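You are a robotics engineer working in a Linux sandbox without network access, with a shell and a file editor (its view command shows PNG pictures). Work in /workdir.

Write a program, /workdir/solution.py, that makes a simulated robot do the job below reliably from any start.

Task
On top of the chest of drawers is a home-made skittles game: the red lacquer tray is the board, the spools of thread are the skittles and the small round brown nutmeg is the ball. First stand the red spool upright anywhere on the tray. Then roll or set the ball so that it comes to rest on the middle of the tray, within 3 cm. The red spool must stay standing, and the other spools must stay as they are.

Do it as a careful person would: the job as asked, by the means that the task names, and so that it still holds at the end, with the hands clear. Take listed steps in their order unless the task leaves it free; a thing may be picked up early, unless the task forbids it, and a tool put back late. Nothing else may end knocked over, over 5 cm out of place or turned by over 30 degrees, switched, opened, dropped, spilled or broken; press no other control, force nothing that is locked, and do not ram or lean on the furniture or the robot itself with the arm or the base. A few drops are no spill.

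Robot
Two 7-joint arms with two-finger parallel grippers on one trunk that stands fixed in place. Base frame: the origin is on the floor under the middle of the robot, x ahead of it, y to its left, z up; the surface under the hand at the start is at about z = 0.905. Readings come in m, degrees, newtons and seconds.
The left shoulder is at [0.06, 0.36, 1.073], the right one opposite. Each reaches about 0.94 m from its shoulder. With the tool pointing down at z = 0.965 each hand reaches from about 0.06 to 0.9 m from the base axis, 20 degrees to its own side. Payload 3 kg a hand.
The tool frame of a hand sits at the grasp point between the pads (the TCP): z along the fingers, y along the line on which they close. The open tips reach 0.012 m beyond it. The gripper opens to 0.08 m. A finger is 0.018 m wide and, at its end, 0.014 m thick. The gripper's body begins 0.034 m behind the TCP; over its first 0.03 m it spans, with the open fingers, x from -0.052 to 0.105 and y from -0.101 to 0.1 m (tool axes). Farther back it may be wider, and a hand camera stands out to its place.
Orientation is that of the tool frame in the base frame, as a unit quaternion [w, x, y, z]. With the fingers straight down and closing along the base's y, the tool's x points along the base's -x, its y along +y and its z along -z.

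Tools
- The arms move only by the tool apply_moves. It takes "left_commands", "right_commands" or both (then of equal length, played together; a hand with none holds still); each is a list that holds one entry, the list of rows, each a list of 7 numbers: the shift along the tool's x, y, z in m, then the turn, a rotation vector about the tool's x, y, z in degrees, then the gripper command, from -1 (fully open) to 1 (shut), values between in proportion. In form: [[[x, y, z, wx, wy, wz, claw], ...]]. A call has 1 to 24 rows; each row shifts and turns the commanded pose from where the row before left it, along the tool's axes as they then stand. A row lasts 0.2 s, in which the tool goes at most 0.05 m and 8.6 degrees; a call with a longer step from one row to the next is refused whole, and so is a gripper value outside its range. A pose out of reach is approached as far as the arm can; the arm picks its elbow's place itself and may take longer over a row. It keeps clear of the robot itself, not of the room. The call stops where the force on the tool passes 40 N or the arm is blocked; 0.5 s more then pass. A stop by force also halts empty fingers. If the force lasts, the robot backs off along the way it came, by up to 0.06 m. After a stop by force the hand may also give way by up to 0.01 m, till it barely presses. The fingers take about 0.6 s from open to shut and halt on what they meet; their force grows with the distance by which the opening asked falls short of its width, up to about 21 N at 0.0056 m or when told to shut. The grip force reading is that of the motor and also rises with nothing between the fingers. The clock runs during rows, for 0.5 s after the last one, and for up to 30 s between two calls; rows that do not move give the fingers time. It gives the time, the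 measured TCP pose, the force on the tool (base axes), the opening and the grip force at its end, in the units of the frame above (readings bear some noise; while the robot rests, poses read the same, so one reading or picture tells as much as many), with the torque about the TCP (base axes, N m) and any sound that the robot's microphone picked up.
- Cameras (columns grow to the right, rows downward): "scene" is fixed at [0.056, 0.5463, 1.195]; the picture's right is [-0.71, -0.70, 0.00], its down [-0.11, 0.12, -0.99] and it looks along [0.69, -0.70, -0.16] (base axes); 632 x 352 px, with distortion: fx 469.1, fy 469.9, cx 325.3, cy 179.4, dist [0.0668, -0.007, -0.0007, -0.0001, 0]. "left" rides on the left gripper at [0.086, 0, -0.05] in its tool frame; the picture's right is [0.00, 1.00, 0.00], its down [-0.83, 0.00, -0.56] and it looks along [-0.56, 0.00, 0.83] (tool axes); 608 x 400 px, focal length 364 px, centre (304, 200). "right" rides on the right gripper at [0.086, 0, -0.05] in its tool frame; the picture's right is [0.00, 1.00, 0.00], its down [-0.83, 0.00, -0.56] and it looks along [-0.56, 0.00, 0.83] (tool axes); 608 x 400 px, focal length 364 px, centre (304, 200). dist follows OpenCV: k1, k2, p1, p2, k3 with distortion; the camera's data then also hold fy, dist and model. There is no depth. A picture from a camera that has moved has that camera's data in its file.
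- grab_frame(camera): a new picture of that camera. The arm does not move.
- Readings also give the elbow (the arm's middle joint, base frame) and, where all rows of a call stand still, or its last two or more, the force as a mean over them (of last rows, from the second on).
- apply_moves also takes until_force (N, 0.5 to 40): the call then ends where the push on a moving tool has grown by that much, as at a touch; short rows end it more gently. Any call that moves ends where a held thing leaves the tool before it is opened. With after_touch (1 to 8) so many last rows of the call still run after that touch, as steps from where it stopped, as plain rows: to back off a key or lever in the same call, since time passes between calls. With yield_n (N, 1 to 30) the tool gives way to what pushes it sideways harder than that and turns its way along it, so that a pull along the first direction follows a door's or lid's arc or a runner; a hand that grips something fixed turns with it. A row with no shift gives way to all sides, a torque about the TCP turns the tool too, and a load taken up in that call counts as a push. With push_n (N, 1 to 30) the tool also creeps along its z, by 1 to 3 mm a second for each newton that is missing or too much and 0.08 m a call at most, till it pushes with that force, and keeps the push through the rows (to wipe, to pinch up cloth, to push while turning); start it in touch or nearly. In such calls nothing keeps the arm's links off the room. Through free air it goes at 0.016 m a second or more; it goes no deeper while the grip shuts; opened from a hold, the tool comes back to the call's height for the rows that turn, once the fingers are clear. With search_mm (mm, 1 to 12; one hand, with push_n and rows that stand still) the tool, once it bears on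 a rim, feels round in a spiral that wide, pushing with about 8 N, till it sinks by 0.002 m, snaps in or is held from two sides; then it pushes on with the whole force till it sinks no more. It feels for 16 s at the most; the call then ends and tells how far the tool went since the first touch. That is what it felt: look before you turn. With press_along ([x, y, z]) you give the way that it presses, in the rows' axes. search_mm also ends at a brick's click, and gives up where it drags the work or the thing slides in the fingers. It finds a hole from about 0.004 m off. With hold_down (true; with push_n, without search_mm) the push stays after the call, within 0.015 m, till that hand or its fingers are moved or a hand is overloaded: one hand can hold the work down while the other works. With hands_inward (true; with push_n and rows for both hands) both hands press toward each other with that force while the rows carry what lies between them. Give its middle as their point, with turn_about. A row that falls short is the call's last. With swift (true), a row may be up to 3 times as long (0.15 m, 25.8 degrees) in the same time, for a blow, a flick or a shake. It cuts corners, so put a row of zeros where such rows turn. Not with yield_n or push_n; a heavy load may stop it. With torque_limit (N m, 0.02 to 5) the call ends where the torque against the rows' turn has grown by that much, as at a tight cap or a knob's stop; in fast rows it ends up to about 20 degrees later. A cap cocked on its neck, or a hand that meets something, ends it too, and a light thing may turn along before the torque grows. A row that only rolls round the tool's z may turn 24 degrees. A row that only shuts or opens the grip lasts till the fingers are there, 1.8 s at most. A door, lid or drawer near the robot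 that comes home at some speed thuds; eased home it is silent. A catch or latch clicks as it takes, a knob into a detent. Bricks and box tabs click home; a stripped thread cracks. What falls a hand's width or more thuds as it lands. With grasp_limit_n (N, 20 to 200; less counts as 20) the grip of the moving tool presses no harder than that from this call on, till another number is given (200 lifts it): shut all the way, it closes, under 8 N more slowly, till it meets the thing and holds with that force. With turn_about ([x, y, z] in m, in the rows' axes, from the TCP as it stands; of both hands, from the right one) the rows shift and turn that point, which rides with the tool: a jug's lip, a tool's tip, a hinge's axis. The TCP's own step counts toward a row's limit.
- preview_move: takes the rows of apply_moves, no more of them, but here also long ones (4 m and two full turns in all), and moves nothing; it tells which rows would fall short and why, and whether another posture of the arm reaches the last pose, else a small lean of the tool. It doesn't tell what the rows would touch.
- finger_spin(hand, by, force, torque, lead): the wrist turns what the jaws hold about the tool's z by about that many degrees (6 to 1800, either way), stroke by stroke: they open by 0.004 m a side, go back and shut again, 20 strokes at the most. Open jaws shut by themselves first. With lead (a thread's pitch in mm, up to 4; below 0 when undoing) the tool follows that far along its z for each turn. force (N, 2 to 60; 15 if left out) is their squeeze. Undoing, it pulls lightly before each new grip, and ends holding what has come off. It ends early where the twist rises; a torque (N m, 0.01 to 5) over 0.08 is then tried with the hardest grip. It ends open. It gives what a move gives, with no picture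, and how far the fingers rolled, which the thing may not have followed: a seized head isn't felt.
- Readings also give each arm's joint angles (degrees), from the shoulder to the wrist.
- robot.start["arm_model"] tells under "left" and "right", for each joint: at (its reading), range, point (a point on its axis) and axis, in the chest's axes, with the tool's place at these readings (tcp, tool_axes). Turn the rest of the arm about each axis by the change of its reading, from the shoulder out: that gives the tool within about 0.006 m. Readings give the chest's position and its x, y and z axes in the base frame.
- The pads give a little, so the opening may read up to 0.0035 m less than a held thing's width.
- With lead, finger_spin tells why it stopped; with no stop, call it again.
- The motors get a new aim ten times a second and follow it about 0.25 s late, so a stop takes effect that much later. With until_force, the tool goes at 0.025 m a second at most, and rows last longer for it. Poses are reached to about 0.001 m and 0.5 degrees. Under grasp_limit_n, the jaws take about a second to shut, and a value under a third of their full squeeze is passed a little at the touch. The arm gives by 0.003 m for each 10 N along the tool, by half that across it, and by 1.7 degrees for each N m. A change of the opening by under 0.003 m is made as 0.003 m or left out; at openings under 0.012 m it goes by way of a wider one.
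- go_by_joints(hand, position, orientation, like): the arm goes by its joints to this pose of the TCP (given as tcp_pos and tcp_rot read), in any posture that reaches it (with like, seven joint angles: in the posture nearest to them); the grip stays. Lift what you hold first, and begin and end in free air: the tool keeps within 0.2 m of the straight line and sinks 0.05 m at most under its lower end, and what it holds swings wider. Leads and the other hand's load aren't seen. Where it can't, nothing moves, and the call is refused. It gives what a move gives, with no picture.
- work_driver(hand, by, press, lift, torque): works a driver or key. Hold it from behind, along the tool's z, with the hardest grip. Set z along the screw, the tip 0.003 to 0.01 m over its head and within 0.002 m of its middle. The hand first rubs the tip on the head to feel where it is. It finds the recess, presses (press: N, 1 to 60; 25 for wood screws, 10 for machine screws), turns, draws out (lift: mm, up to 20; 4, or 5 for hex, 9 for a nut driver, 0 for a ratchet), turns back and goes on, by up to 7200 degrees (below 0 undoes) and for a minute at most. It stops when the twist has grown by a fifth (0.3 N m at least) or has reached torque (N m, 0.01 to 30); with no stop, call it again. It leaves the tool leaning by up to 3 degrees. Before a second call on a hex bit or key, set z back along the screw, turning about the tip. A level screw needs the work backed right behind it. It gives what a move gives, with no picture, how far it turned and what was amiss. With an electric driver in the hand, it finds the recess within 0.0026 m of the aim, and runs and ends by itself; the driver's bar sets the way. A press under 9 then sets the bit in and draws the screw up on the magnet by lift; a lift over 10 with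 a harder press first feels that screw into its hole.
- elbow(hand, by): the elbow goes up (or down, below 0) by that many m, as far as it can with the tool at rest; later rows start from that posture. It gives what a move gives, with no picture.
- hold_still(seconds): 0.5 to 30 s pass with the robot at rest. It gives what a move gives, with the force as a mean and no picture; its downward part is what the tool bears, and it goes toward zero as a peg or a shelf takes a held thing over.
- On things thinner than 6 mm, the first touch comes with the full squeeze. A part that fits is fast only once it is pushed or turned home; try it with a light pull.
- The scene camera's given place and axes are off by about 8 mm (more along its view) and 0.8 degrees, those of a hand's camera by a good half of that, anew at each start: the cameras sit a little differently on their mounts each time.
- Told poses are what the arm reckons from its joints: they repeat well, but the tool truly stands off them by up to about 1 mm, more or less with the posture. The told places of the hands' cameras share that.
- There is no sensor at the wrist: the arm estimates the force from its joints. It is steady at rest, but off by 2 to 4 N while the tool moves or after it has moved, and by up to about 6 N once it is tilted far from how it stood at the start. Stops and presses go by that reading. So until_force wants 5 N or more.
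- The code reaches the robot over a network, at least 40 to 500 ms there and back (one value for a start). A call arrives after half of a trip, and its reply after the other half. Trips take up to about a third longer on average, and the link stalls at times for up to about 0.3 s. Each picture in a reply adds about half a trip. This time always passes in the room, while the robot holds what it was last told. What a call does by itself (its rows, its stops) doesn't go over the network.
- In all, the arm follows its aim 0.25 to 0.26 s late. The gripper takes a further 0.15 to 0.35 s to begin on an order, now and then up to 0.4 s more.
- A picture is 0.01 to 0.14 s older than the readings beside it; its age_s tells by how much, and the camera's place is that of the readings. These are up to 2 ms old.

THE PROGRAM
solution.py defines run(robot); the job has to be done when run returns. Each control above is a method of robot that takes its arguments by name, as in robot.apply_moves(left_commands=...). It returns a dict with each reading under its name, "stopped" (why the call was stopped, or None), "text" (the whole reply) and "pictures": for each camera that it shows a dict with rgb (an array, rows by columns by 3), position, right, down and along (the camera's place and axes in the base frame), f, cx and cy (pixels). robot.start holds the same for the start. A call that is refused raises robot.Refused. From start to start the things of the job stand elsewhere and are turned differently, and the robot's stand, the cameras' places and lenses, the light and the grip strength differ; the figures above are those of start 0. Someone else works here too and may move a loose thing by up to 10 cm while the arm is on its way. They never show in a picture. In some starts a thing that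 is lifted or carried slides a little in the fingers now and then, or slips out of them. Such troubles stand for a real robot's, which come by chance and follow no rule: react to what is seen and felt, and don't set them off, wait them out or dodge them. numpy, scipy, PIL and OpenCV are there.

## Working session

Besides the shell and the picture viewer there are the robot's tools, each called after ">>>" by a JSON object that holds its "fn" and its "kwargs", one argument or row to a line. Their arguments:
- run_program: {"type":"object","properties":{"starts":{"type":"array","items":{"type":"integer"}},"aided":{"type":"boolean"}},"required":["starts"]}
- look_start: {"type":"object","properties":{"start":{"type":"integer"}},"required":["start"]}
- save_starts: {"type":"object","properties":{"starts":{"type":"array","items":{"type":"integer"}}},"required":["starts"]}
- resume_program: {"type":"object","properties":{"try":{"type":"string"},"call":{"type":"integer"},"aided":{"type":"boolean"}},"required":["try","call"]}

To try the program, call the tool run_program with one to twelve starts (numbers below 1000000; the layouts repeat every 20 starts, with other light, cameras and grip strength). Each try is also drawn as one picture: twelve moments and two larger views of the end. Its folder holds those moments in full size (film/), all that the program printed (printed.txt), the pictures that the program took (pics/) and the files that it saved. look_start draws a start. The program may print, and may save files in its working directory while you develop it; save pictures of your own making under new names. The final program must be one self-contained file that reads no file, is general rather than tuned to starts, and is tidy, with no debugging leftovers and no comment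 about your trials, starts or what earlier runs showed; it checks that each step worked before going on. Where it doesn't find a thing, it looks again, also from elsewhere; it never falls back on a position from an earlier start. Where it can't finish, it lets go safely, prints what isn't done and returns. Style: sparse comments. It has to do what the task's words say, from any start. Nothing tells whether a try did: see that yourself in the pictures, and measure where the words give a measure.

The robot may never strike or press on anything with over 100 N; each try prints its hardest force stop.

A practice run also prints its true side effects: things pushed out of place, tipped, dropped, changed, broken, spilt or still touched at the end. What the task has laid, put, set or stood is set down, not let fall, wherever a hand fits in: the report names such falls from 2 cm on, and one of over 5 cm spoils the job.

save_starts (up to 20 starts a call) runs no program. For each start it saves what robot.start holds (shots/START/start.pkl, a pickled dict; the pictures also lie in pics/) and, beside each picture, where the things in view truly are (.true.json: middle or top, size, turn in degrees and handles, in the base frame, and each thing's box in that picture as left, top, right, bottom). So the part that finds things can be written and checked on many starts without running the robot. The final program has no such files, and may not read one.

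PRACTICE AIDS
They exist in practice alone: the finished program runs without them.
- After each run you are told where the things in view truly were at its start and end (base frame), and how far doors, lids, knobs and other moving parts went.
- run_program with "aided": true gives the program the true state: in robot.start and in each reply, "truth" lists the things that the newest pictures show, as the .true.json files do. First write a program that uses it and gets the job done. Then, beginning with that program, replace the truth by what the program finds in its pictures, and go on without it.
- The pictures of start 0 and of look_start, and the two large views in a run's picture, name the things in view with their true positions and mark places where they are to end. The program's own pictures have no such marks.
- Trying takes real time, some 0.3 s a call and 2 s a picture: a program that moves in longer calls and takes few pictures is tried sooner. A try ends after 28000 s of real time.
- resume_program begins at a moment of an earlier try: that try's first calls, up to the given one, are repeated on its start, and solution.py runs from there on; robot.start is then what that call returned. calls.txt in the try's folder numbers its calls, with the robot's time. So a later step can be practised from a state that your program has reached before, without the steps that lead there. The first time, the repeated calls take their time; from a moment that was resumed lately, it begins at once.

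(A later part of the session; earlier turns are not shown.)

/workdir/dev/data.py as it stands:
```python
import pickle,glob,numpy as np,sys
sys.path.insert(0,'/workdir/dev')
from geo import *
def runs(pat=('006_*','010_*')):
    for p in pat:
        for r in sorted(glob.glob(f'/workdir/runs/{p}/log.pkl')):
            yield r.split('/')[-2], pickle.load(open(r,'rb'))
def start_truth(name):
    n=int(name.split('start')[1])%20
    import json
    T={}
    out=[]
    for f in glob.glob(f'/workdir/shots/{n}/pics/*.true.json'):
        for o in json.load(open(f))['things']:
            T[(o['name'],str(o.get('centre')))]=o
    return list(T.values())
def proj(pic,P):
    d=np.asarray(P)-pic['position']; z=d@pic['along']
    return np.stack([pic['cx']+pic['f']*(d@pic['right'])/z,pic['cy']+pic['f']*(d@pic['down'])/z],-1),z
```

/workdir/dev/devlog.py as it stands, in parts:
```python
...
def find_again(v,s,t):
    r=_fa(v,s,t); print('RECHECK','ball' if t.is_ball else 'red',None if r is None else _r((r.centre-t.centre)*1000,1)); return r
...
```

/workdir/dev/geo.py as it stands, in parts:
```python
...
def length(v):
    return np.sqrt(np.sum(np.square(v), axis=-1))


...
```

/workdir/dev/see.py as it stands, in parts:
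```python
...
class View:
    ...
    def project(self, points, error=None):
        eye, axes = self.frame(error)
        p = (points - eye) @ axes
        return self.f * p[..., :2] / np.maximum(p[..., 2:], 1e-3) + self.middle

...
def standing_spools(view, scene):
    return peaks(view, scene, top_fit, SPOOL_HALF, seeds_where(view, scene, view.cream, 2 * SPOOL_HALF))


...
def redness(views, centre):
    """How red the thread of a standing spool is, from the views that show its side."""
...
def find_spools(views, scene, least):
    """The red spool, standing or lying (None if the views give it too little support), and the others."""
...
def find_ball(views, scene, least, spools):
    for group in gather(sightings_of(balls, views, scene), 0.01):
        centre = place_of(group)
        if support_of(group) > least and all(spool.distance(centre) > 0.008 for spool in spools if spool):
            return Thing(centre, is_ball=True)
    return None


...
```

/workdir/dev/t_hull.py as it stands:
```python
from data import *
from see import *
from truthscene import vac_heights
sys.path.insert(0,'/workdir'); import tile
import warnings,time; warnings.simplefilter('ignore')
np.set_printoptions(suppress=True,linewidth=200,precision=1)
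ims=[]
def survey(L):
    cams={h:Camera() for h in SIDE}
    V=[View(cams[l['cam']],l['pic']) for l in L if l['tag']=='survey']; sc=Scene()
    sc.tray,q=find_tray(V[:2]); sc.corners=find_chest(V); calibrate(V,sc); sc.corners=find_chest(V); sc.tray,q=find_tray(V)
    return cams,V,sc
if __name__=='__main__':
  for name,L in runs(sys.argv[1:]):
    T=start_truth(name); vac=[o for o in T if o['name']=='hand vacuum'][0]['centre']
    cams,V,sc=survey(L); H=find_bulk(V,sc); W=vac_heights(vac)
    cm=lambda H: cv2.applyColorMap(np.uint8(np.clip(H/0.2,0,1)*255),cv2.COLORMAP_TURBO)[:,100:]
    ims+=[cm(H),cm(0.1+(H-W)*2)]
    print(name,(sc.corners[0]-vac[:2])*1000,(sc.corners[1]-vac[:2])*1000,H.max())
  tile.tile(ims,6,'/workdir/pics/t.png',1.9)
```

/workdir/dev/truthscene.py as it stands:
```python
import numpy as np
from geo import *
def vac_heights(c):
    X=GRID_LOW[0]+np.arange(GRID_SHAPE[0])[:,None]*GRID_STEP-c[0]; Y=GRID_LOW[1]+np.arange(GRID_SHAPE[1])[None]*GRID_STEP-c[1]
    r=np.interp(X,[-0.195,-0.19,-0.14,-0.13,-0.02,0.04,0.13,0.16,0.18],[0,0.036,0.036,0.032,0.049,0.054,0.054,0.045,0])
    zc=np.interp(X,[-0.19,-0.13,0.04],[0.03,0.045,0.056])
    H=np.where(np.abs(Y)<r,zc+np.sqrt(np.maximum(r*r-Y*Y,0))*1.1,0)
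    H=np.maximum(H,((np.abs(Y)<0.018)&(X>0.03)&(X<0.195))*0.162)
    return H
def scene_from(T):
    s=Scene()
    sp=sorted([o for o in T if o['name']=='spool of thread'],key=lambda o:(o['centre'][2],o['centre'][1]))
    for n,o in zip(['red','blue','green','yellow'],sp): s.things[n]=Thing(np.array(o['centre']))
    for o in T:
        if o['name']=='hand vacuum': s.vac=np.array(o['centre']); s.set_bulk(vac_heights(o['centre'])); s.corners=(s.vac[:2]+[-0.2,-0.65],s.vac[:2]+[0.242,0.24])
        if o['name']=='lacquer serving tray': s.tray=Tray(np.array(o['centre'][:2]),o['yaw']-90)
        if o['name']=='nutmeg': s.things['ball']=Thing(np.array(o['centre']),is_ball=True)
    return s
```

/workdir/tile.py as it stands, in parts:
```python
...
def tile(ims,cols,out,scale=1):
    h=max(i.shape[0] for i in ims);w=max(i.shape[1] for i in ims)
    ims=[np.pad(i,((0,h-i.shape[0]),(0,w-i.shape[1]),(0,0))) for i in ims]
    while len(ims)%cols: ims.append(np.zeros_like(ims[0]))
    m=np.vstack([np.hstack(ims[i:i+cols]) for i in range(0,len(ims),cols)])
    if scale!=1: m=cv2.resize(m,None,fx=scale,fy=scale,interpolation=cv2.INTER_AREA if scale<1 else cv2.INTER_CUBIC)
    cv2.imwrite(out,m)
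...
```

>>> {"fn": "run_program", "kwargs": {
  "starts": [42,47,53,58]
}}

```text
start 42: the program ran to its end; ended at 288 s after 181 calls; force stops 0; side effects: spool tipped; picture: runs/013_start42/film.png
truly, at the start (base frame, m): spool of thread middle [0.608, 0.109, 0.922], turned -44.0 degrees; tray top [0.58, -0.115, 0.91], turned 90.0 degrees; nutmeg middle [0.563, 0.074, 0.916], turned 94.0 degrees; hand vacuum power button middle [0.658, 0.25, 1.057], slid to -0.0 (shut 0.0, open 0.002); hand vacuum middle [0.578, 0.25, 0.98], turned 0.0 degrees; spool of thread middle [0.66, -0.185, 0.927], turned 0.0 degrees; spool of thread middle [0.66, -0.125, 0.927], turned 0.0 degrees; lacquer serving tray middle [0.58, -0.115, 0.915], turned 90.0 degrees; lucky gourd ornament middle [0.72, 0.42, 0.95], turned -90.0 degrees; spool of thread middle [0.66, -0.065, 0.927], turned 0.0 degrees; chest origami drawer middle [0.531, 0.272, 0.779], slid to 0.0 (shut 0.0, open 0.302); chest towel drawer middle [0.531, -0.172, 0.779], slid to -0.0 (shut 0.0, open 0.302)
truly, at the end (base frame, m): spool of thread middle [0.523, -0.003, 0.927], turned -82.0 degrees; tray top [0.58, -0.115, 0.91], turned 90.0 degrees; nutmeg middle [0.565, 0.049, 0.936], turned 103.0 degrees; hand vacuum power button middle [0.658, 0.25, 1.057], slid to -0.0 (shut 0.0, open 0.002); pendulum clock door middle [0.691, -0.691, 1.28], turned to 0.0 degrees (shut 0.0, open 100.0); spool of thread middle [0.66, -0.065, 0.927], turned 0.0 degrees; lacquer serving tray middle [0.58, -0.115, 0.915], turned 90.0 degrees; spool of thread middle [0.66, -0.125, 0.927], turned 0.0 degrees; spool of thread middle [0.66, -0.185, 0.927], turned 0.0 degrees
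truly, parts that move: hand vacuum power button slides from 0 (shut) to 2 (open) mm: -0 at the start, -0 to -0 on the way, -0 at the end; chest origami drawer slides from 0 (shut) to 302 (open) mm: 0 at the start, 0 to 0 on the way, 0 at the end; chest towel drawer slides from 0 (shut) to 302 (open) mm: -0 at the start, -0 to -0 on the way, -0 at the end; chest sock drawer slides from 0 (shut) to 302 (open) mm: -0 at the start, -0 to -0 on the way, -0 at the end; chest shirt drawer slides from 0 (shut) to 302 (open) mm: 0 at the start, 0 to 0 on the way, 0 at the end; pendulum clock door turns from 0 (shut) to 100 (open) degrees: 0 at the start, 0 to 0 on the way, 0 at the end
RECHECK red None
CARRY False ball
RECHECK ball None
RECHECK ball None
RECHECK ball None
RECHECK ball None
RECHECK ball None
RECHECK ball None
RECHECK ball None
RECHECK ball None
RECHECK ball None
RECHECK ball None
RECHECK ball None
RECHECK ball None
RECHECK ball None
Not done: set the ball on the middle of the tray (it keeps going wrong).

start 47: the program ran to its end; ended at 200 s after 94 calls; force stops 0; side effects: none; picture: runs/013_start47/film.png
truly, at the start (base frame, m): spool of thread middle [0.646, 0.153, 0.922], turned 36.0 degrees; tray top [0.58, -0.055, 0.91], turned 90.0 degrees; nutmeg middle [0.486, 0.185, 0.916], turned 144.0 degrees; spool of thread middle [0.66, -0.125, 0.927], turned 0.0 degrees; spool of thread middle [0.66, -0.065, 0.927], turned 0.0 degrees; spool of thread middle [0.66, -0.005, 0.927], turned 0.0 degrees; hand vacuum power button middle [0.658, 0.35, 1.057], slid to -0.0 (shut 0.0, open 0.002); lacquer serving tray middle [0.58, -0.055, 0.915], turned 90.0 degrees; hand vacuum middle [0.578, 0.35, 0.98], turned 0.0 degrees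; chest towel drawer middle [0.531, -0.072, 0.779], slid to -0.0 (shut 0.0, open 0.302); lucky gourd ornament middle [0.72, 0.52, 0.95], turned -90.0 degrees
truly, at the end (base frame, m): spool of thread middle [0.636, 0.044, 0.927], turned 81.0 degrees; tray top [0.58, -0.055, 0.91], turned 90.0 degrees; nutmeg middle [0.58, -0.054, 0.921], turned 157.0 degrees; lacquer serving tray middle [0.58, -0.055, 0.915], turned 90.0 degrees; spool of thread middle [0.66, -0.065, 0.927], turned 0.0 degrees; spool of thread middle [0.66, -0.005, 0.927], turned 0.0 degrees; spool of thread middle [0.66, -0.125, 0.927], turned 0.0 degrees; pendulum clock door middle [0.691, -0.591, 1.28], turned to 0.0 degrees (shut 0.0, open 100.0)
truly, parts that move: hand vacuum power button slides from 0 (shut) to 2 (open) mm: -0 at the start, -0 to -0 on the way, -0 at the end; chest towel drawer slides from 0 (shut) to 302 (open) mm: -0 at the start, -0 to -0 on the way, -0 at the end; chest origami drawer slides from 0 (shut) to 302 (open) mm: 0 at the start, 0 to 0 on the way, 0 at the end; chest shirt drawer slides from 0 (shut) to 302 (open) mm: 0 at the start, 0 to 0 on the way, 0 at the end; chest sock drawer slides from 0 (shut) to 302 (open) mm: -0 at the start, -0 to -0 on the way, -0 at the end; pendulum clock door turns from 0 (shut) to 100 (open) degrees: 0 at the start, 0 to 0 on the way, 0 at the end
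RECHECK red None
CARRY False ball

start 53: the program ran to its end; ended at 583 s after 276 calls; force stops 0; side effects: none; picture: runs/013_start53/film.png
truly, at the start (base frame, m): spool of thread middle [0.469, 0.09, 0.922], turned -143.0 degrees; tray top [0.661, -0.14, 0.91], turned 90.0 degrees; nutmeg middle [0.541, 0.155, 0.916], turned 83.0 degrees; hand vacuum power button middle [0.658, 0.3, 1.057], slid to -0.0 (shut 0.0, open 0.002); hand vacuum middle [0.578, 0.3, 0.98], turned 0.0 degrees; lacquer serving tray middle [0.661, -0.14, 0.915], turned 90.0 degrees; spool of thread middle [0.741, -0.21, 0.927], turned 0.0 degrees; spool of thread middle [0.741, -0.15, 0.927], turned 0.0 degrees; spool of thread middle [0.741, -0.09, 0.927], turned 0.0 degrees; chest towel drawer middle [0.531, -0.122, 0.779], slid to -0.0 (shut 0.0, open 0.302); lucky gourd ornament middle [0.72, 0.47, 0.95], turned -90.0 degrees
truly, at the end (base frame, m): spool of thread middle [0.717, -0.032, 0.927], turned -145.0 degrees; tray top [0.661, -0.14, 0.91], turned 90.0 degrees; nutmeg middle [0.66, -0.139, 0.921], turned 91.0 degrees; lacquer serving tray middle [0.661, -0.14, 0.915], turned 90.0 degrees; spool of thread middle [0.741, -0.09, 0.927], turned 0.0 degrees; spool of thread middle [0.741, -0.15, 0.927], turned 0.0 degrees; spool of thread middle [0.741, -0.21, 0.927], turned 0.0 degrees; hand vacuum power button middle [0.658, 0.3, 1.057], slid to -0.0 (shut 0.0, open 0.002); hand vacuum middle [0.578, 0.3, 0.98], turned 0.0 degrees
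truly, parts that move: hand vacuum power button slides from 0 (shut) to 2 (open) mm: -0 at the start, -0 to -0 on the way, -0 at the end; chest towel drawer slides from 0 (shut) to 302 (open) mm: -0 at the start, -0 to -0 on the way, -0 at the end; chest origami drawer slides from 0 (shut) to 302 (open) mm: 0 at the start, 0 to 0 on the way, 0 at the end; chest shirt drawer slides from 0 (shut) to 302 (open) mm: 0 at the start, 0 to 0 on the way, 0 at the end; chest sock drawer slides from 0 (shut) to 302 (open) mm: -0 at the start, -0 to -0 on the way, -0 at the end
RECHECK ball None

start 58: the program ran to its end; ended at 122 s after 80 calls; force stops 0; side effects: spool tipped; picture: runs/013_start58/film.png
truly, at the start (base frame, m): spool of thread middle [0.533, 0.099, 0.922], turned -153.0 degrees; tray top [0.64, -0.14, 0.91], turned 90.0 degrees; nutmeg middle [0.444, 0.091, 0.916], turned 76.0 degrees; hand vacuum power button middle [0.658, 0.3, 1.057], slid to -0.0 (shut 0.0, open 0.002); hand vacuum middle [0.578, 0.3, 0.98], turned 0.0 degrees; lucky gourd ornament middle [0.72, 0.47, 0.95], turned -90.0 degrees; spool of thread middle [0.72, -0.21, 0.927], turned 0.0 degrees; spool of thread middle [0.72, -0.15, 0.927], turned 0.0 degrees; lacquer serving tray middle [0.64, -0.14, 0.915], turned 90.0 degrees; spool of thread middle [0.72, -0.09, 0.927], turned 0.0 degrees; chest origami drawer middle [0.531, 0.322, 0.779], slid to 0.0 (shut 0.0, open 0.302)
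truly, at the end (base frame, m): spool of thread middle [0.642, -0.035, 0.927], turned 25.0 degrees; tray top [0.64, -0.14, 0.91], turned 90.0 degrees; nutmeg middle [0.638, -0.14, 0.921], turned 77.0 degrees; lacquer serving tray middle [0.64, -0.14, 0.915], turned 90.0 degrees; spool of thread middle [0.72, -0.09, 0.927], turned 0.0 degrees; spool of thread middle [0.72, -0.15, 0.927], turned 0.0 degrees; pendulum clock door middle [0.691, -0.641, 1.28], turned to 0.0 degrees (shut 0.0, open 100.0); spool of thread middle [0.72, -0.21, 0.927], turned 0.0 degrees; hand vacuum power button middle [0.658, 0.3, 1.057], slid to -0.0 (shut 0.0, open 0.002)
truly, parts that move: hand vacuum power button slides from 0 (shut) to 2 (open) mm: -0 at the start, -0 to -0 on the way, -0 at the end; chest origami drawer slides from 0 (shut) to 302 (open) mm: 0 at the start, 0 to 0 on the way, 0 at the end; chest towel drawer slides from 0 (shut) to 302 (open) mm: -0 at the start, -0 to -0 on the way, -0 at the end; chest sock drawer slides from 0 (shut) to 302 (open) mm: -0 at the start, -0 to -0 on the way, -0 at the end; chest shirt drawer slides from 0 (shut) to 302 (open) mm: 0 at the start, 0 to 0 on the way, 0 at the end; pendulum clock door turns from 0 (shut) to 100 (open) degrees: 0 at the start, 0 to 0 on the way, 0 at the end
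RECHECK red None
```

```bash
cd /workdir && grep -E '^(PLAN|TAKE|CARRY|PUT|TOPPLED|UPDATE|RECHECK)|STOP' runs/013_start53/dbg.txt | cut -c1-190 | head -48; echo; grep -E '^(PLAN|TAKE|CARRY|PUT|TOPPLED|UPDATE|RECHECK)|STOP' runs/013_start42/dbg.txt | cut -c1-230 | head -30
```

```text
UPDATE 11 True tray [0.6599, -0.1399] -0.2 {'red': [0.4687, 0.0905, 0.922], 'ball': [0.5409, 0.1554, 0.916]} 3
PLAN ('red', 'left', [0.469, 0.09, 0.935, -10.0, 0.0], 0.05, [0.725, -0.035, 0.94, -10.0, 0.0]) 0.3
RECHECK red [-2.1, -0.8, 0.0]
RECHECK red [-0.6, -0.1, 0.0]
TAKE True
TOPPLED at [ 0.51665099  0.08606828  0.941      -9.81224098 48.        ]
UPDATE 2 True tray [0.6589, -0.1392] -0.2 {'red': [0.5245, 0.0859, 0.917, [-0.99, 0.15, 0.0]], 'ball': [0.5413, 0.1553, 0.916]} 4
PLAN ('red', 'left', [0.514, 0.088, 0.922, -8.791, -22.0], 0.05, [0.722, -0.035, 0.941, -160.0, 55.0]) 0.1
RECHECK red [-4.6, 0.3, 0.0]
PLAN ('red', 'left', [0.531, 0.085, 0.922, -187.689, -22.0], 0.05, [0.722, -0.035, 0.941, -170.0, 55.0]) 0.1
RECHECK red [8.6, -0.5, 0.0]
PLAN ('red', 'left', [0.518, 0.088, 0.922, -9.842, -22.0], 0.05, [0.722, -0.035, 0.941, -160.0, 55.0]) 0.1
RECHECK red [-8.1, 0.5, 0.0]
PLAN ('red', 'left', [0.531, 0.085, 0.922, -187.399, -22.0], 0.05, [0.722, -0.035, 0.941, -170.0, 55.0]) 0.1
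RECHECK red [8.3, -0.7, 0.0]
UPDATE 2 True tray [0.6589, -0.1392] -0.4 {'red': [0.5246, 0.0861, 0.917, [-0.99, 0.16, 0.0]], 'ball': [0.5418, 0.1556, 0.916]} 4
PLAN ('red', 'left', [0.514, 0.088, 0.922, -8.976, -22.0], 0.05, [0.722, -0.036, 0.941, -160.0, 55.0]) 0.1
RECHECK red [-4.6, 0.1, 0.0]
PLAN ('red', 'left', [0.531, 0.085, 0.922, -187.932, -22.0], 0.05, [0.722, -0.035, 0.941, -170.0, 55.0]) 0.1
RECHECK red [8.8, -0.3, 0.0]
PLAN ('red', 'left', [0.518, 0.088, 0.922, -9.798, -22.0], 0.05, [0.722, -0.036, 0.941, -160.0, 55.0]) 0.1
RECHECK red [-9.1, 0.5, 0.0]
PLAN ('red', 'left', [0.531, 0.085, 0.922, -187.359, -22.0], 0.05, [0.722, -0.035, 0.941, -170.0, 55.0]) 0.1
RECHECK red [8.9, -0.6, 0.0]
UPDATE 2 True tray [0.6589, -0.1389] -0.1 {'red': [0.5245, 0.0859, 0.917, [-0.99, 0.15, 0.0]], 'ball': [0.5414, 0.1549, 0.916]} 4
PLAN ('red', 'left', [0.514, 0.088, 0.922, -8.648, -22.0], 0.05, [0.722, -0.035, 0.941, -160.0, 55.0]) 0.1
RECHECK red [-4.5, 0.1, 0.0]
PLAN ('red', 'left', [0.531, 0.084, 0.922, -188.004, -22.0], 0.05, [0.722, -0.034, 0.941, -170.0, 55.0]) 0.1
RECHECK red [8.4, -0.1, 0.0]
PLAN ('red', 'left', [0.518, 0.088, 0.922, -9.941, -22.0], 0.05, [0.722, -0.035, 0.941, -160.0, 55.0]) 0.1
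RECHECK red [-8.4, 0.4, 0.0]
PLAN ('red', 'left', [0.531, 0.085, 0.922, -187.694, -22.0], 0.05, [0.722, -0.034, 0.941, -170.0, 55.0]) 0.1
RECHECK red [9.0, -0.7, 0.0]
UPDATE 2 True tray [0.6589, -0.1393] -0.3 {'red': [0.5247, 0.0859, 0.917, [-0.99, 0.16, 0.0]], 'ball': [0.5419, 0.155, 0.916]} 4
PLAN ('red', 'left', [0.514, 0.088, 0.922, -9.168, -22.0], 0.05, [0.722, -0.036, 0.941, -160.0, 55.0]) 0.1
RECHECK red [-4.6, 0.2, 0.0]
PLAN ('red', 'left', [0.531, 0.085, 0.922, -187.847, -22.0], 0.05, [0.722, -0.035, 0.941, -170.0, 55.0]) 0.1
RECHECK red [8.8, -0.3, 0.0]
PLAN ('red', 'left', [0.518, 0.088, 0.922, -9.692, -22.0], 0.05, [0.722, -0.036, 0.941, -160.0, 55.0]) 0.1
RECHECK red [-9.0, 0.5, 0.0]
PLAN ('red', 'left', [0.531, 0.085, 0.922, -187.017, -22.0], 0.05, [0.722, -0.035, 0.941, -170.0, 55.0]) 0.1
RECHECK red [8.9, -0.6, 0.0]
UPDATE 2 True tray [0.6588, -0.1389] -0.2 {'red': [0.5245, 0.0859, 0.917, [-0.99, 0.15, 0.0]], 'ball': [0.5413, 0.1551, 0.916]} 4
PLAN ('red', 'left', [0.514, 0.088, 0.922, -8.711, -22.0], 0.05, [0.722, -0.035, 0.941, -160.0, 55.0]) 0.1
RECHECK red [-4.7, 0.3, 0.0]
PLAN ('red', 'left', [0.531, 0.085, 0.922, -187.881, -22.0], 0.05, [0.722, -0.035, 0.941, -170.0, 55.0]) 0.1
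RECHECK red [8.8, -0.5, 0.0]
PLAN ('red', 'left', [0.518, 0.088, 0.922, -9.772, -22.0], 0.05, [0.722, -0.035, 0.941, -160.0, 55.0]) 0.1

UPDATE 11 True tray [0.5783, -0.1159] -0.2 {'red': [0.6073, 0.1082, 0.922], 'ball': [0.5623, 0.0734, 0.916]} 3
PLAN ('red', 'left', [0.607, 0.108, 0.935, 60.0, 0.0], 0.05, [0.644, -0.011, 0.94, -30.0, 0.0]) 0.1
RECHECK red [1.9, 1.2, 0.0]
RECHECK red [0.3, 0.4, 0.0]
TAKE True
TOPPLED at [6.33831638e-01 6.59974191e-03 9.46000000e-01 3.99756640e+01
UPDATE 2 True tray [0.5782, -0.1153] -0.2 {'red': [0.6381, 0.01, 0.922, [0.77, 0.64, 0.0]], 'ball': [0.5625, 0.0734, 0.916]} 6
PLAN ('red', 'left', [0.638, 0.01, 0.924, -75.348, 0.0], 0.05, [0.558, -0.155, 0.924, -50.0, 0.0]) 0.2
RECHECK red None
UPDATE 2 True tray [0.5785, -0.1154] -0.2 {'red': [0.561, -0.0417, 0.922, [0.78, 0.62, 0.0]], 'ball': [0.5625, 0.0737, 0.916]} 6
PLAN ('red', 'left', [0.552, -0.049, 0.926, 38.665, -15.0], 0.05, [0.515, -0.01, 0.942, 0.0, 58.0]) 0.1
RECHECK red [1.3, 0.1, 0.0]
TAKE True
CARRY True red
  t=96.7 left to [0.515, -0.01, 0.938, 0.0, 58.0] n1 err [-0.0, 0.0, 5.6, 0.0, -0.0] open 0.0217 F [-0.4, 2.1, -0.1] q7 38.6 STOP stopped in row 8 (left hand): the force on the tool changed by as much as was asked; the c
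PUT True
UPDATE 2 True tray [0.5785, -0.1154] -0.2 {'red': [0.5226, -0.0039, 0.927], 'ball': [0.5623, 0.0735, 0.916]} 6
PLAN ('ball', 'left', [0.562, 0.073, 0.92, -90.0, 0.0], 0.05, [0.579, -0.115, 0.924, -30.0, 0.0]) 0.2
RECHECK ball [-0.5, -1.1, 0.0]
RECHECK ball [0.2, -1.8, 0.0]
TAKE True
  t=121.6 left to [0.579, -0.115, 0.94, -30.0, 0.0] n3 err [-11.0, 114.9, 7.3, -59.8, -0.0] open 0.0 F [-0.5, 1.4, -0.7] q7 -42.3 STOP stopped in row 4 (left hand): the held thing left the tool; the commanded pose is now the 
CARRY False ball
UPDATE 2 True tray [0.5782, -0.1155] -0.3 {'red': [0.5226, -0.004, 0.927], 'ball': [0.57, 0.051, 0.9183]} 6
PLAN ('ball', 'left', [0.57, 0.051, 0.922, 0.0, 0.0], 0.05, [0.578, -0.116, 0.924, 0.0, 0.0]) 0.2
RECHECK ball [6.6, -5.5, 2.7]
PLAN ('ball', 'left', [0.577, 0.045, 0.924, 0.0, 0.0], 0.05, [0.578, -0.116, 0.924, 0.0, 0.0]) 0.2
RECHECK ball None
UPDATE 2 True tray [0.578, -0.1154] -0.2 {'red': [0.5225, -0.0039, 0.927], 'ball': [0.5702, 0.0506, 0.9185]} 6
PLAN ('ball', 'left', [0.57, 0.051, 0.922, 0.0, 0.0], 0.05, [0.578, -0.115, 0.924, 0.0, 0.0]) 0.2
```

View /workdir/runs/013_start42/film.png

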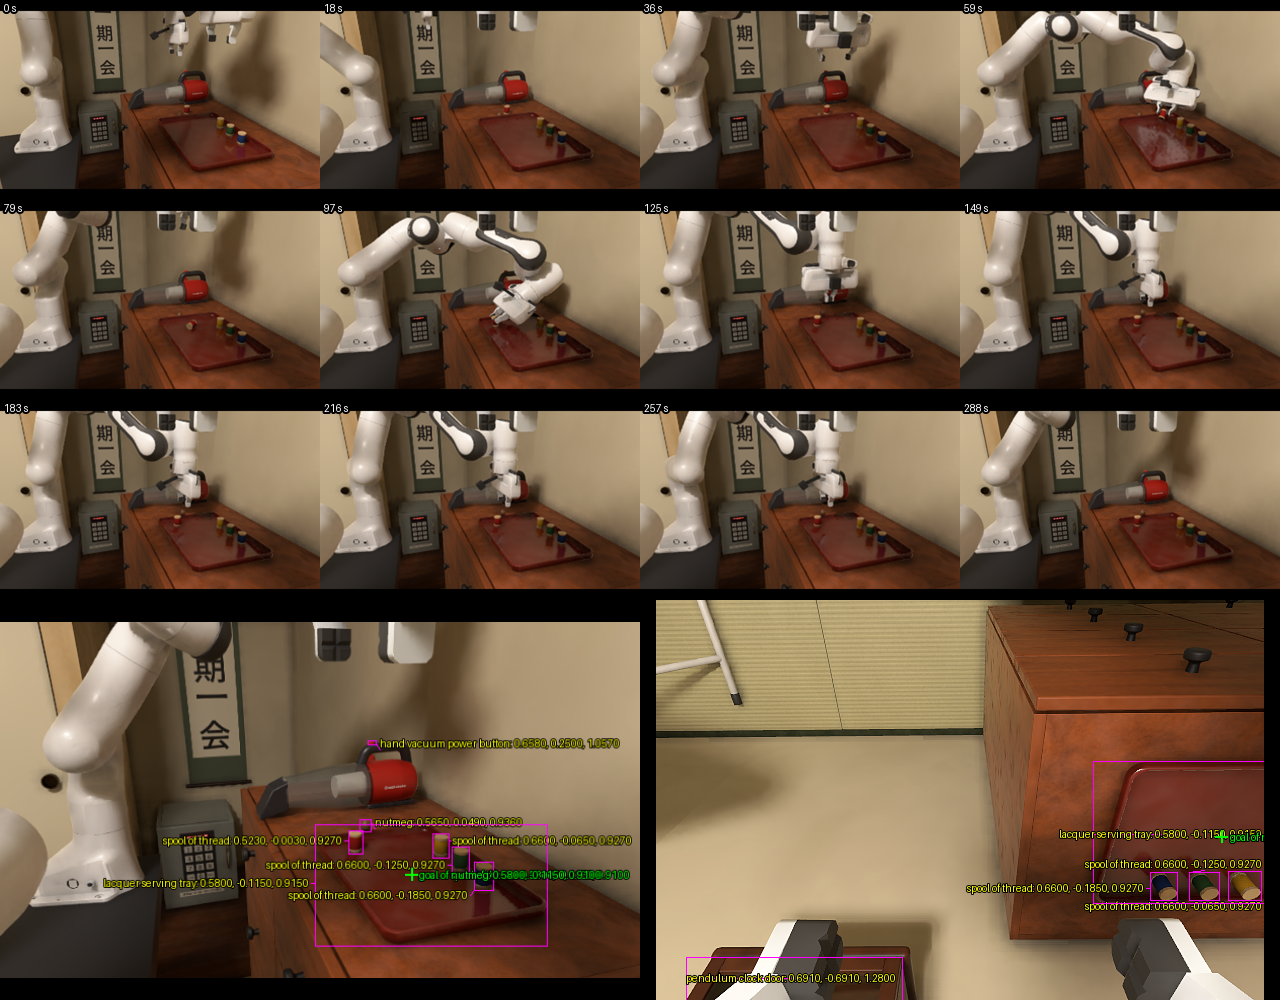

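```bash
cd /workdir/dev && cat > t_nf.py <<'E'
from t_hull import *
for name,L in runs(sys.argv[1:]):
    cams,V,sc=survey(L); T=start_truth(name)
    tr={'red':np.array(min([o for o in T if o['name']=='spool of thread'],key=lambda o:o['centre'][2])['centre']),'ball':np.array([o for o in T if o['name']=='nutmeg'][0]['centre'])}
    red,oth=find_spools(V,sc,0.9); ball=find_ball(V,sc,0.9,[red]+oth); out=[]
    lr=[View(cams[l['cam']],l['pic']) for l in L if l['tag']=='look_round'][:2]
    b2=find_ball(lr,sc,0.9,oth)
    for k,t in (('red',red),('ball',ball)):
        o=[k,(t.centre-tr[k])[:2]*1000]
        if k=='ball' and b2: o+=['lr',(b2.centre-tr[k])[:2]*1000]
        n=0
        for l in L:
            if l['tag'] in('recheck','approach') and n<2:
                v=View(cams[l['cam']],l['pic'])
                if length(v.eye-t.centre)>0.17: continue
                r=find_again(v,sc,t)
                if r and length(v.project(t.centre)-v.middle)<120: o+=['near',(r.centre-tr[k])[:2]*1000]; n+=1
        out+=o
    print(name[4:],*out)
E
(python3 t_nf.py '011_*' '013_start4*' > /tmp/a.txt & python3 t_nf.py '013_start5*' '012_start4*' > /tmp/b.txt; wait; cat /tmp/a.txt /tmp/b.txt)
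```

```text
start40 red [-0.3 -0.1] near [-0.6 -0.3] near [-0.6  0.3] ball [-0.4 -0.4] lr [0.2 0.3] near [-1.  -0.8] near [-1.1 -1.4]
start46 red [-0.3  0.2] near [-0.8 -0.3] near [-0.8 -0.1] ball [-0.7  0.2] lr [-0.6  0.1] near [-1.4 -0.4] near [-1.5 -0.8]
start42 red [-0.7 -0.8] near [1.2 0.4] near [1.6 0.8] ball [-0.7 -0.6] lr [-0.5 -0.6] near [-1.2 -1.6] near [-1.  -3.4]
start47 red [-0.3 -0. ] ball [-0.4  0.2] lr [-0.   0.6] near [-1.9 -0.4] near [-1.5 -0.7]
start53 red [-0.3  0.5] near [-2.3 -0.3] near [-2.9 -0.4] ball [-0.1  0.4] lr [0.3 0.3] near [-1.4 -2.5]
start58 red [-1.   0.2] near [-1.7 -0. ] ball [-1.2  0.3] lr [-0.6  0.1] near [-1.6 -0.7] near [-0.8 -0.7]
start42 red [-0.8 -0.8] near [ 0.8 -0.5] near [ 1.3 -0.4] ball [-0.7 -0.7] lr [-0.1 -0.9]
start47 red [-0.2  0.2] near [-0.8  0.4] near [-0.1  0.4] ball [-0.3  0.3] lr [-0.3  0.4]
```

```bash
cd /workdir && for s in 47 58; do grep -E '^(PLAN|TAKE|CARRY|PUT|TOPPLED|UPDATE|RECHECK)|STOP' runs/013_start$s/dbg.txt | cut -c1-170 | tail -n +6; echo; done
```

```text
RECHECK red [-1.8, -0.1, 0.0]
RECHECK red [0.0, 0.2, 0.0]
TAKE True
TOPPLED at [   0.71458362    0.19281916    0.941      -111.22522323   48.        ]
UPDATE 2 True tray [0.5797, -0.054] -0.2 {'red': [0.7133, 0.1889, 0.917, [0.36, 0.93, 0.0]], 'ball': [0.4858, 0.1856, 0.916]} 6
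PLAN ('red', 'left', [0.709, 0.179, 0.921, 68.637, -15.0], 0.05, [0.644, 0.051, 0.942, -170.0, 58.0]) 0.1
RECHECK red [-1.8, -2.4, 0.0]
TAKE True
CARRY True red
  t=126.7 left to [0.644, 0.051, 0.938, -170.0, 58.0] n1 err [0.2, -0.2, 6.4, -0.2, 0.3] open 0.022 F [-1.4, -1.3, 1.8] q7 -50.1 STOP stopped in row 7 (left hand): the fo
PUT True
UPDATE 2 True tray [0.5795, -0.054] -0.2 {'red': [0.6358, 0.0442, 0.927], 'ball': [0.486, 0.1857, 0.916]} 6
PLAN ('ball', 'left', [0.486, 0.186, 0.919, 0.0, 0.0], 0.05, [0.579, -0.054, 0.924, 0.0, 0.0]) 0.2
RECHECK ball [-2.0, -1.2, 0.0]
RECHECK ball [0.4, -0.3, 0.0]
TAKE True
  t=157.2 left to [0.485, 0.184, 0.948, -0.343, 0.113] n1 err [0.0, 0.0, 0.0, -0.0, -0.1] open 0.0 F [-1.0, -0.6, -1.6] q7 22.0 STOP stopped in row 4 (left hand): the hel
CARRY False ball
UPDATE 2 True tray [0.579, -0.0542] -0.3 {'red': [0.6353, 0.044, 0.927], 'ball': [0.4854, 0.1839, 0.916]} 6
PLAN ('ball', 'left', [0.485, 0.184, 0.92, 0.0, 0.0], 0.05, [0.579, -0.054, 0.924, 0.0, 0.0]) 0.2
RECHECK ball [-2.2, -1.0, 0.0]
RECHECK ball [1.2, -0.3, 0.0]
TAKE True
CARRY True ball
  t=189.3 left to [0.579, -0.054, 0.92, 0.0, 0.0] n1 err [0.3, -0.0, 4.0, -0.1, -0.0] open 0.0194 F [-1.2, -1.3, 0.8] q7 42.7 STOP stopped in row 8 (left hand): the force
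PUT True
UPDATE 2 True tray [0.5793, -0.054] -0.1 {'red': [0.6354, 0.0442, 0.927], 'ball': [0.5808, -0.0538, 0.921]} 6

PLAN ('red', 'left', [0.552, 0.154, 0.935, 50.0, 0.0], 0.05, [0.638, -0.035, 0.94, 50.0, 0.0]) 0.1
RECHECK red [1.3, -0.8, 0.0]
RECHECK red [-0.5, 0.0, 0.0]
TAKE True
  t=62.7 left to [0.571, 0.122, 0.941, 16.081, 48.0] n3 err [0.3, -0.6, 6.1, -0.0, 0.1] open 0.0 F [2.4, -0.8, 0.9] q7 31.3 STOP stopped in row 13 (left hand): the held t
TOPPLED at [ 0.57100057  0.1215436   0.941      16.0807065  48.        ]
UPDATE 2 True tray [0.6379, -0.1394] -0.4 {'red': [0.6288, 0.1345, 0.922], 'ball': [0.4435, 0.0911, 0.916]} 4
PLAN ('red', 'left', [0.629, 0.134, 0.935, -40.0, 0.0], 0.05, [0.639, -0.034, 0.94, -40.0, 0.0]) 0.1
RECHECK red [-1.2, 0.4, 0.0]
RECHECK red [-0.6, 1.2, 0.0]
TAKE True
CARRY True red
  t=87.6 left to [0.639, -0.034, 0.936, -40.0, 0.0] n1 err [0.5, 0.1, 4.3, -0.2, 0.1] open 0.0221 F [0.1, -0.1, 0.9] q7 1.1 STOP stopped in row 8 (left hand): the force o
PUT True
UPDATE 2 True tray [0.6379, -0.1395] -0.5 {'red': [0.6415, -0.0355, 0.927], 'ball': [0.4439, 0.0913, 0.916]} 4
PLAN ('ball', 'left', [0.444, 0.091, 0.92, -30.0, 0.0], 0.05, [0.638, -0.139, 0.924, -30.0, 0.0]) 0.2
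RECHECK ball [-1.5, -1.1, 0.0]
RECHECK ball [0.8, 0.1, 0.0]
TAKE True
CARRY True ball
  t=113.4 left to [0.638, -0.139, 0.92, -30.0, 0.0] n1 err [0.3, -0.4, 4.5, -0.3, 0.1] open 0.02 F [0.3, 0.7, 0.8] q7 16.6 STOP stopped in row 8 (left hand): the force on
PUT True
UPDATE 2 True tray [0.6381, -0.1394] -0.5 {'red': [0.6415, -0.0354, 0.927], 'ball': [0.6373, -0.1397, 0.921]} 4
```

```bash
cd /workdir/dev && cat > t_end.py <<'E'
from t_hull import *
ims=[]
for name,L in runs(['013_start58','013_start42']):
    cams,V,sc=survey(L)
    for i,l in enumerate(L):
        if l['tag']=='approach':
            v=View(cams[l['cam']],l['pic'])
            s=[s for s in standing_spools(v,sc) if redness([v],s[0])>0.5]
            if not s or len(ims)>=8: continue
            u=v.project(s[0][0]); r=int(0.028*364/length(v.eye-s[0][0]))
            im=cv2.resize(cv2.getRectSubPix(l['pic']['rgb'][:,:,::-1].copy(),(2*r,2*r),(float(u[0]),float(u[1]))),(360,360),interpolation=cv2.INTER_CUBIC)
            cv2.putText(im,f'{name[-2:]}:{i}',(3,14),0,0.5,(0,255,255),1); ims.append(im)
tile.tile(ims,4,'/workdir/pics/t.png',1)
E
python3 t_end.py; grep -n -B3 -A3 'the held t' ../runs/013_start58/dbg.txt | cut -c1-260
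```

```text
49-  grip 0 -> 0.0224
50-TAKE True
51-  t=59.5 left to [0.553, 0.154, 0.985, 50.312, 0.244] n1 err [-0.1, -0.1, -0.1, -0.0, 0.1] open 0.0224 F [0.4, -0.5, -1.7] q7 73.2 
52:  t=62.7 left to [0.571, 0.122, 0.941, 16.081, 48.0] n3 err [0.3, -0.6, 6.1, -0.0, 0.1] open 0.0 F [2.4, -0.8, 0.9] q7 31.3 STOP stopped in row 13 (left hand): the held thing left the tool; the commanded pose is now the
53-  grip 0.05 -> 0.0504
54-  t=66.5 left to [0.571, 0.121, 1.017, 16.021, 48.196] n1 err [-0.2, -0.4, -0.2, -0.0, 0.1] open 0.0504 F [1.1, -1.2, 0.1] q7 33.7 
55-TOPPLED at [ 0.57100057  0.1215436   0.941      16.0807065  48.        ]
```

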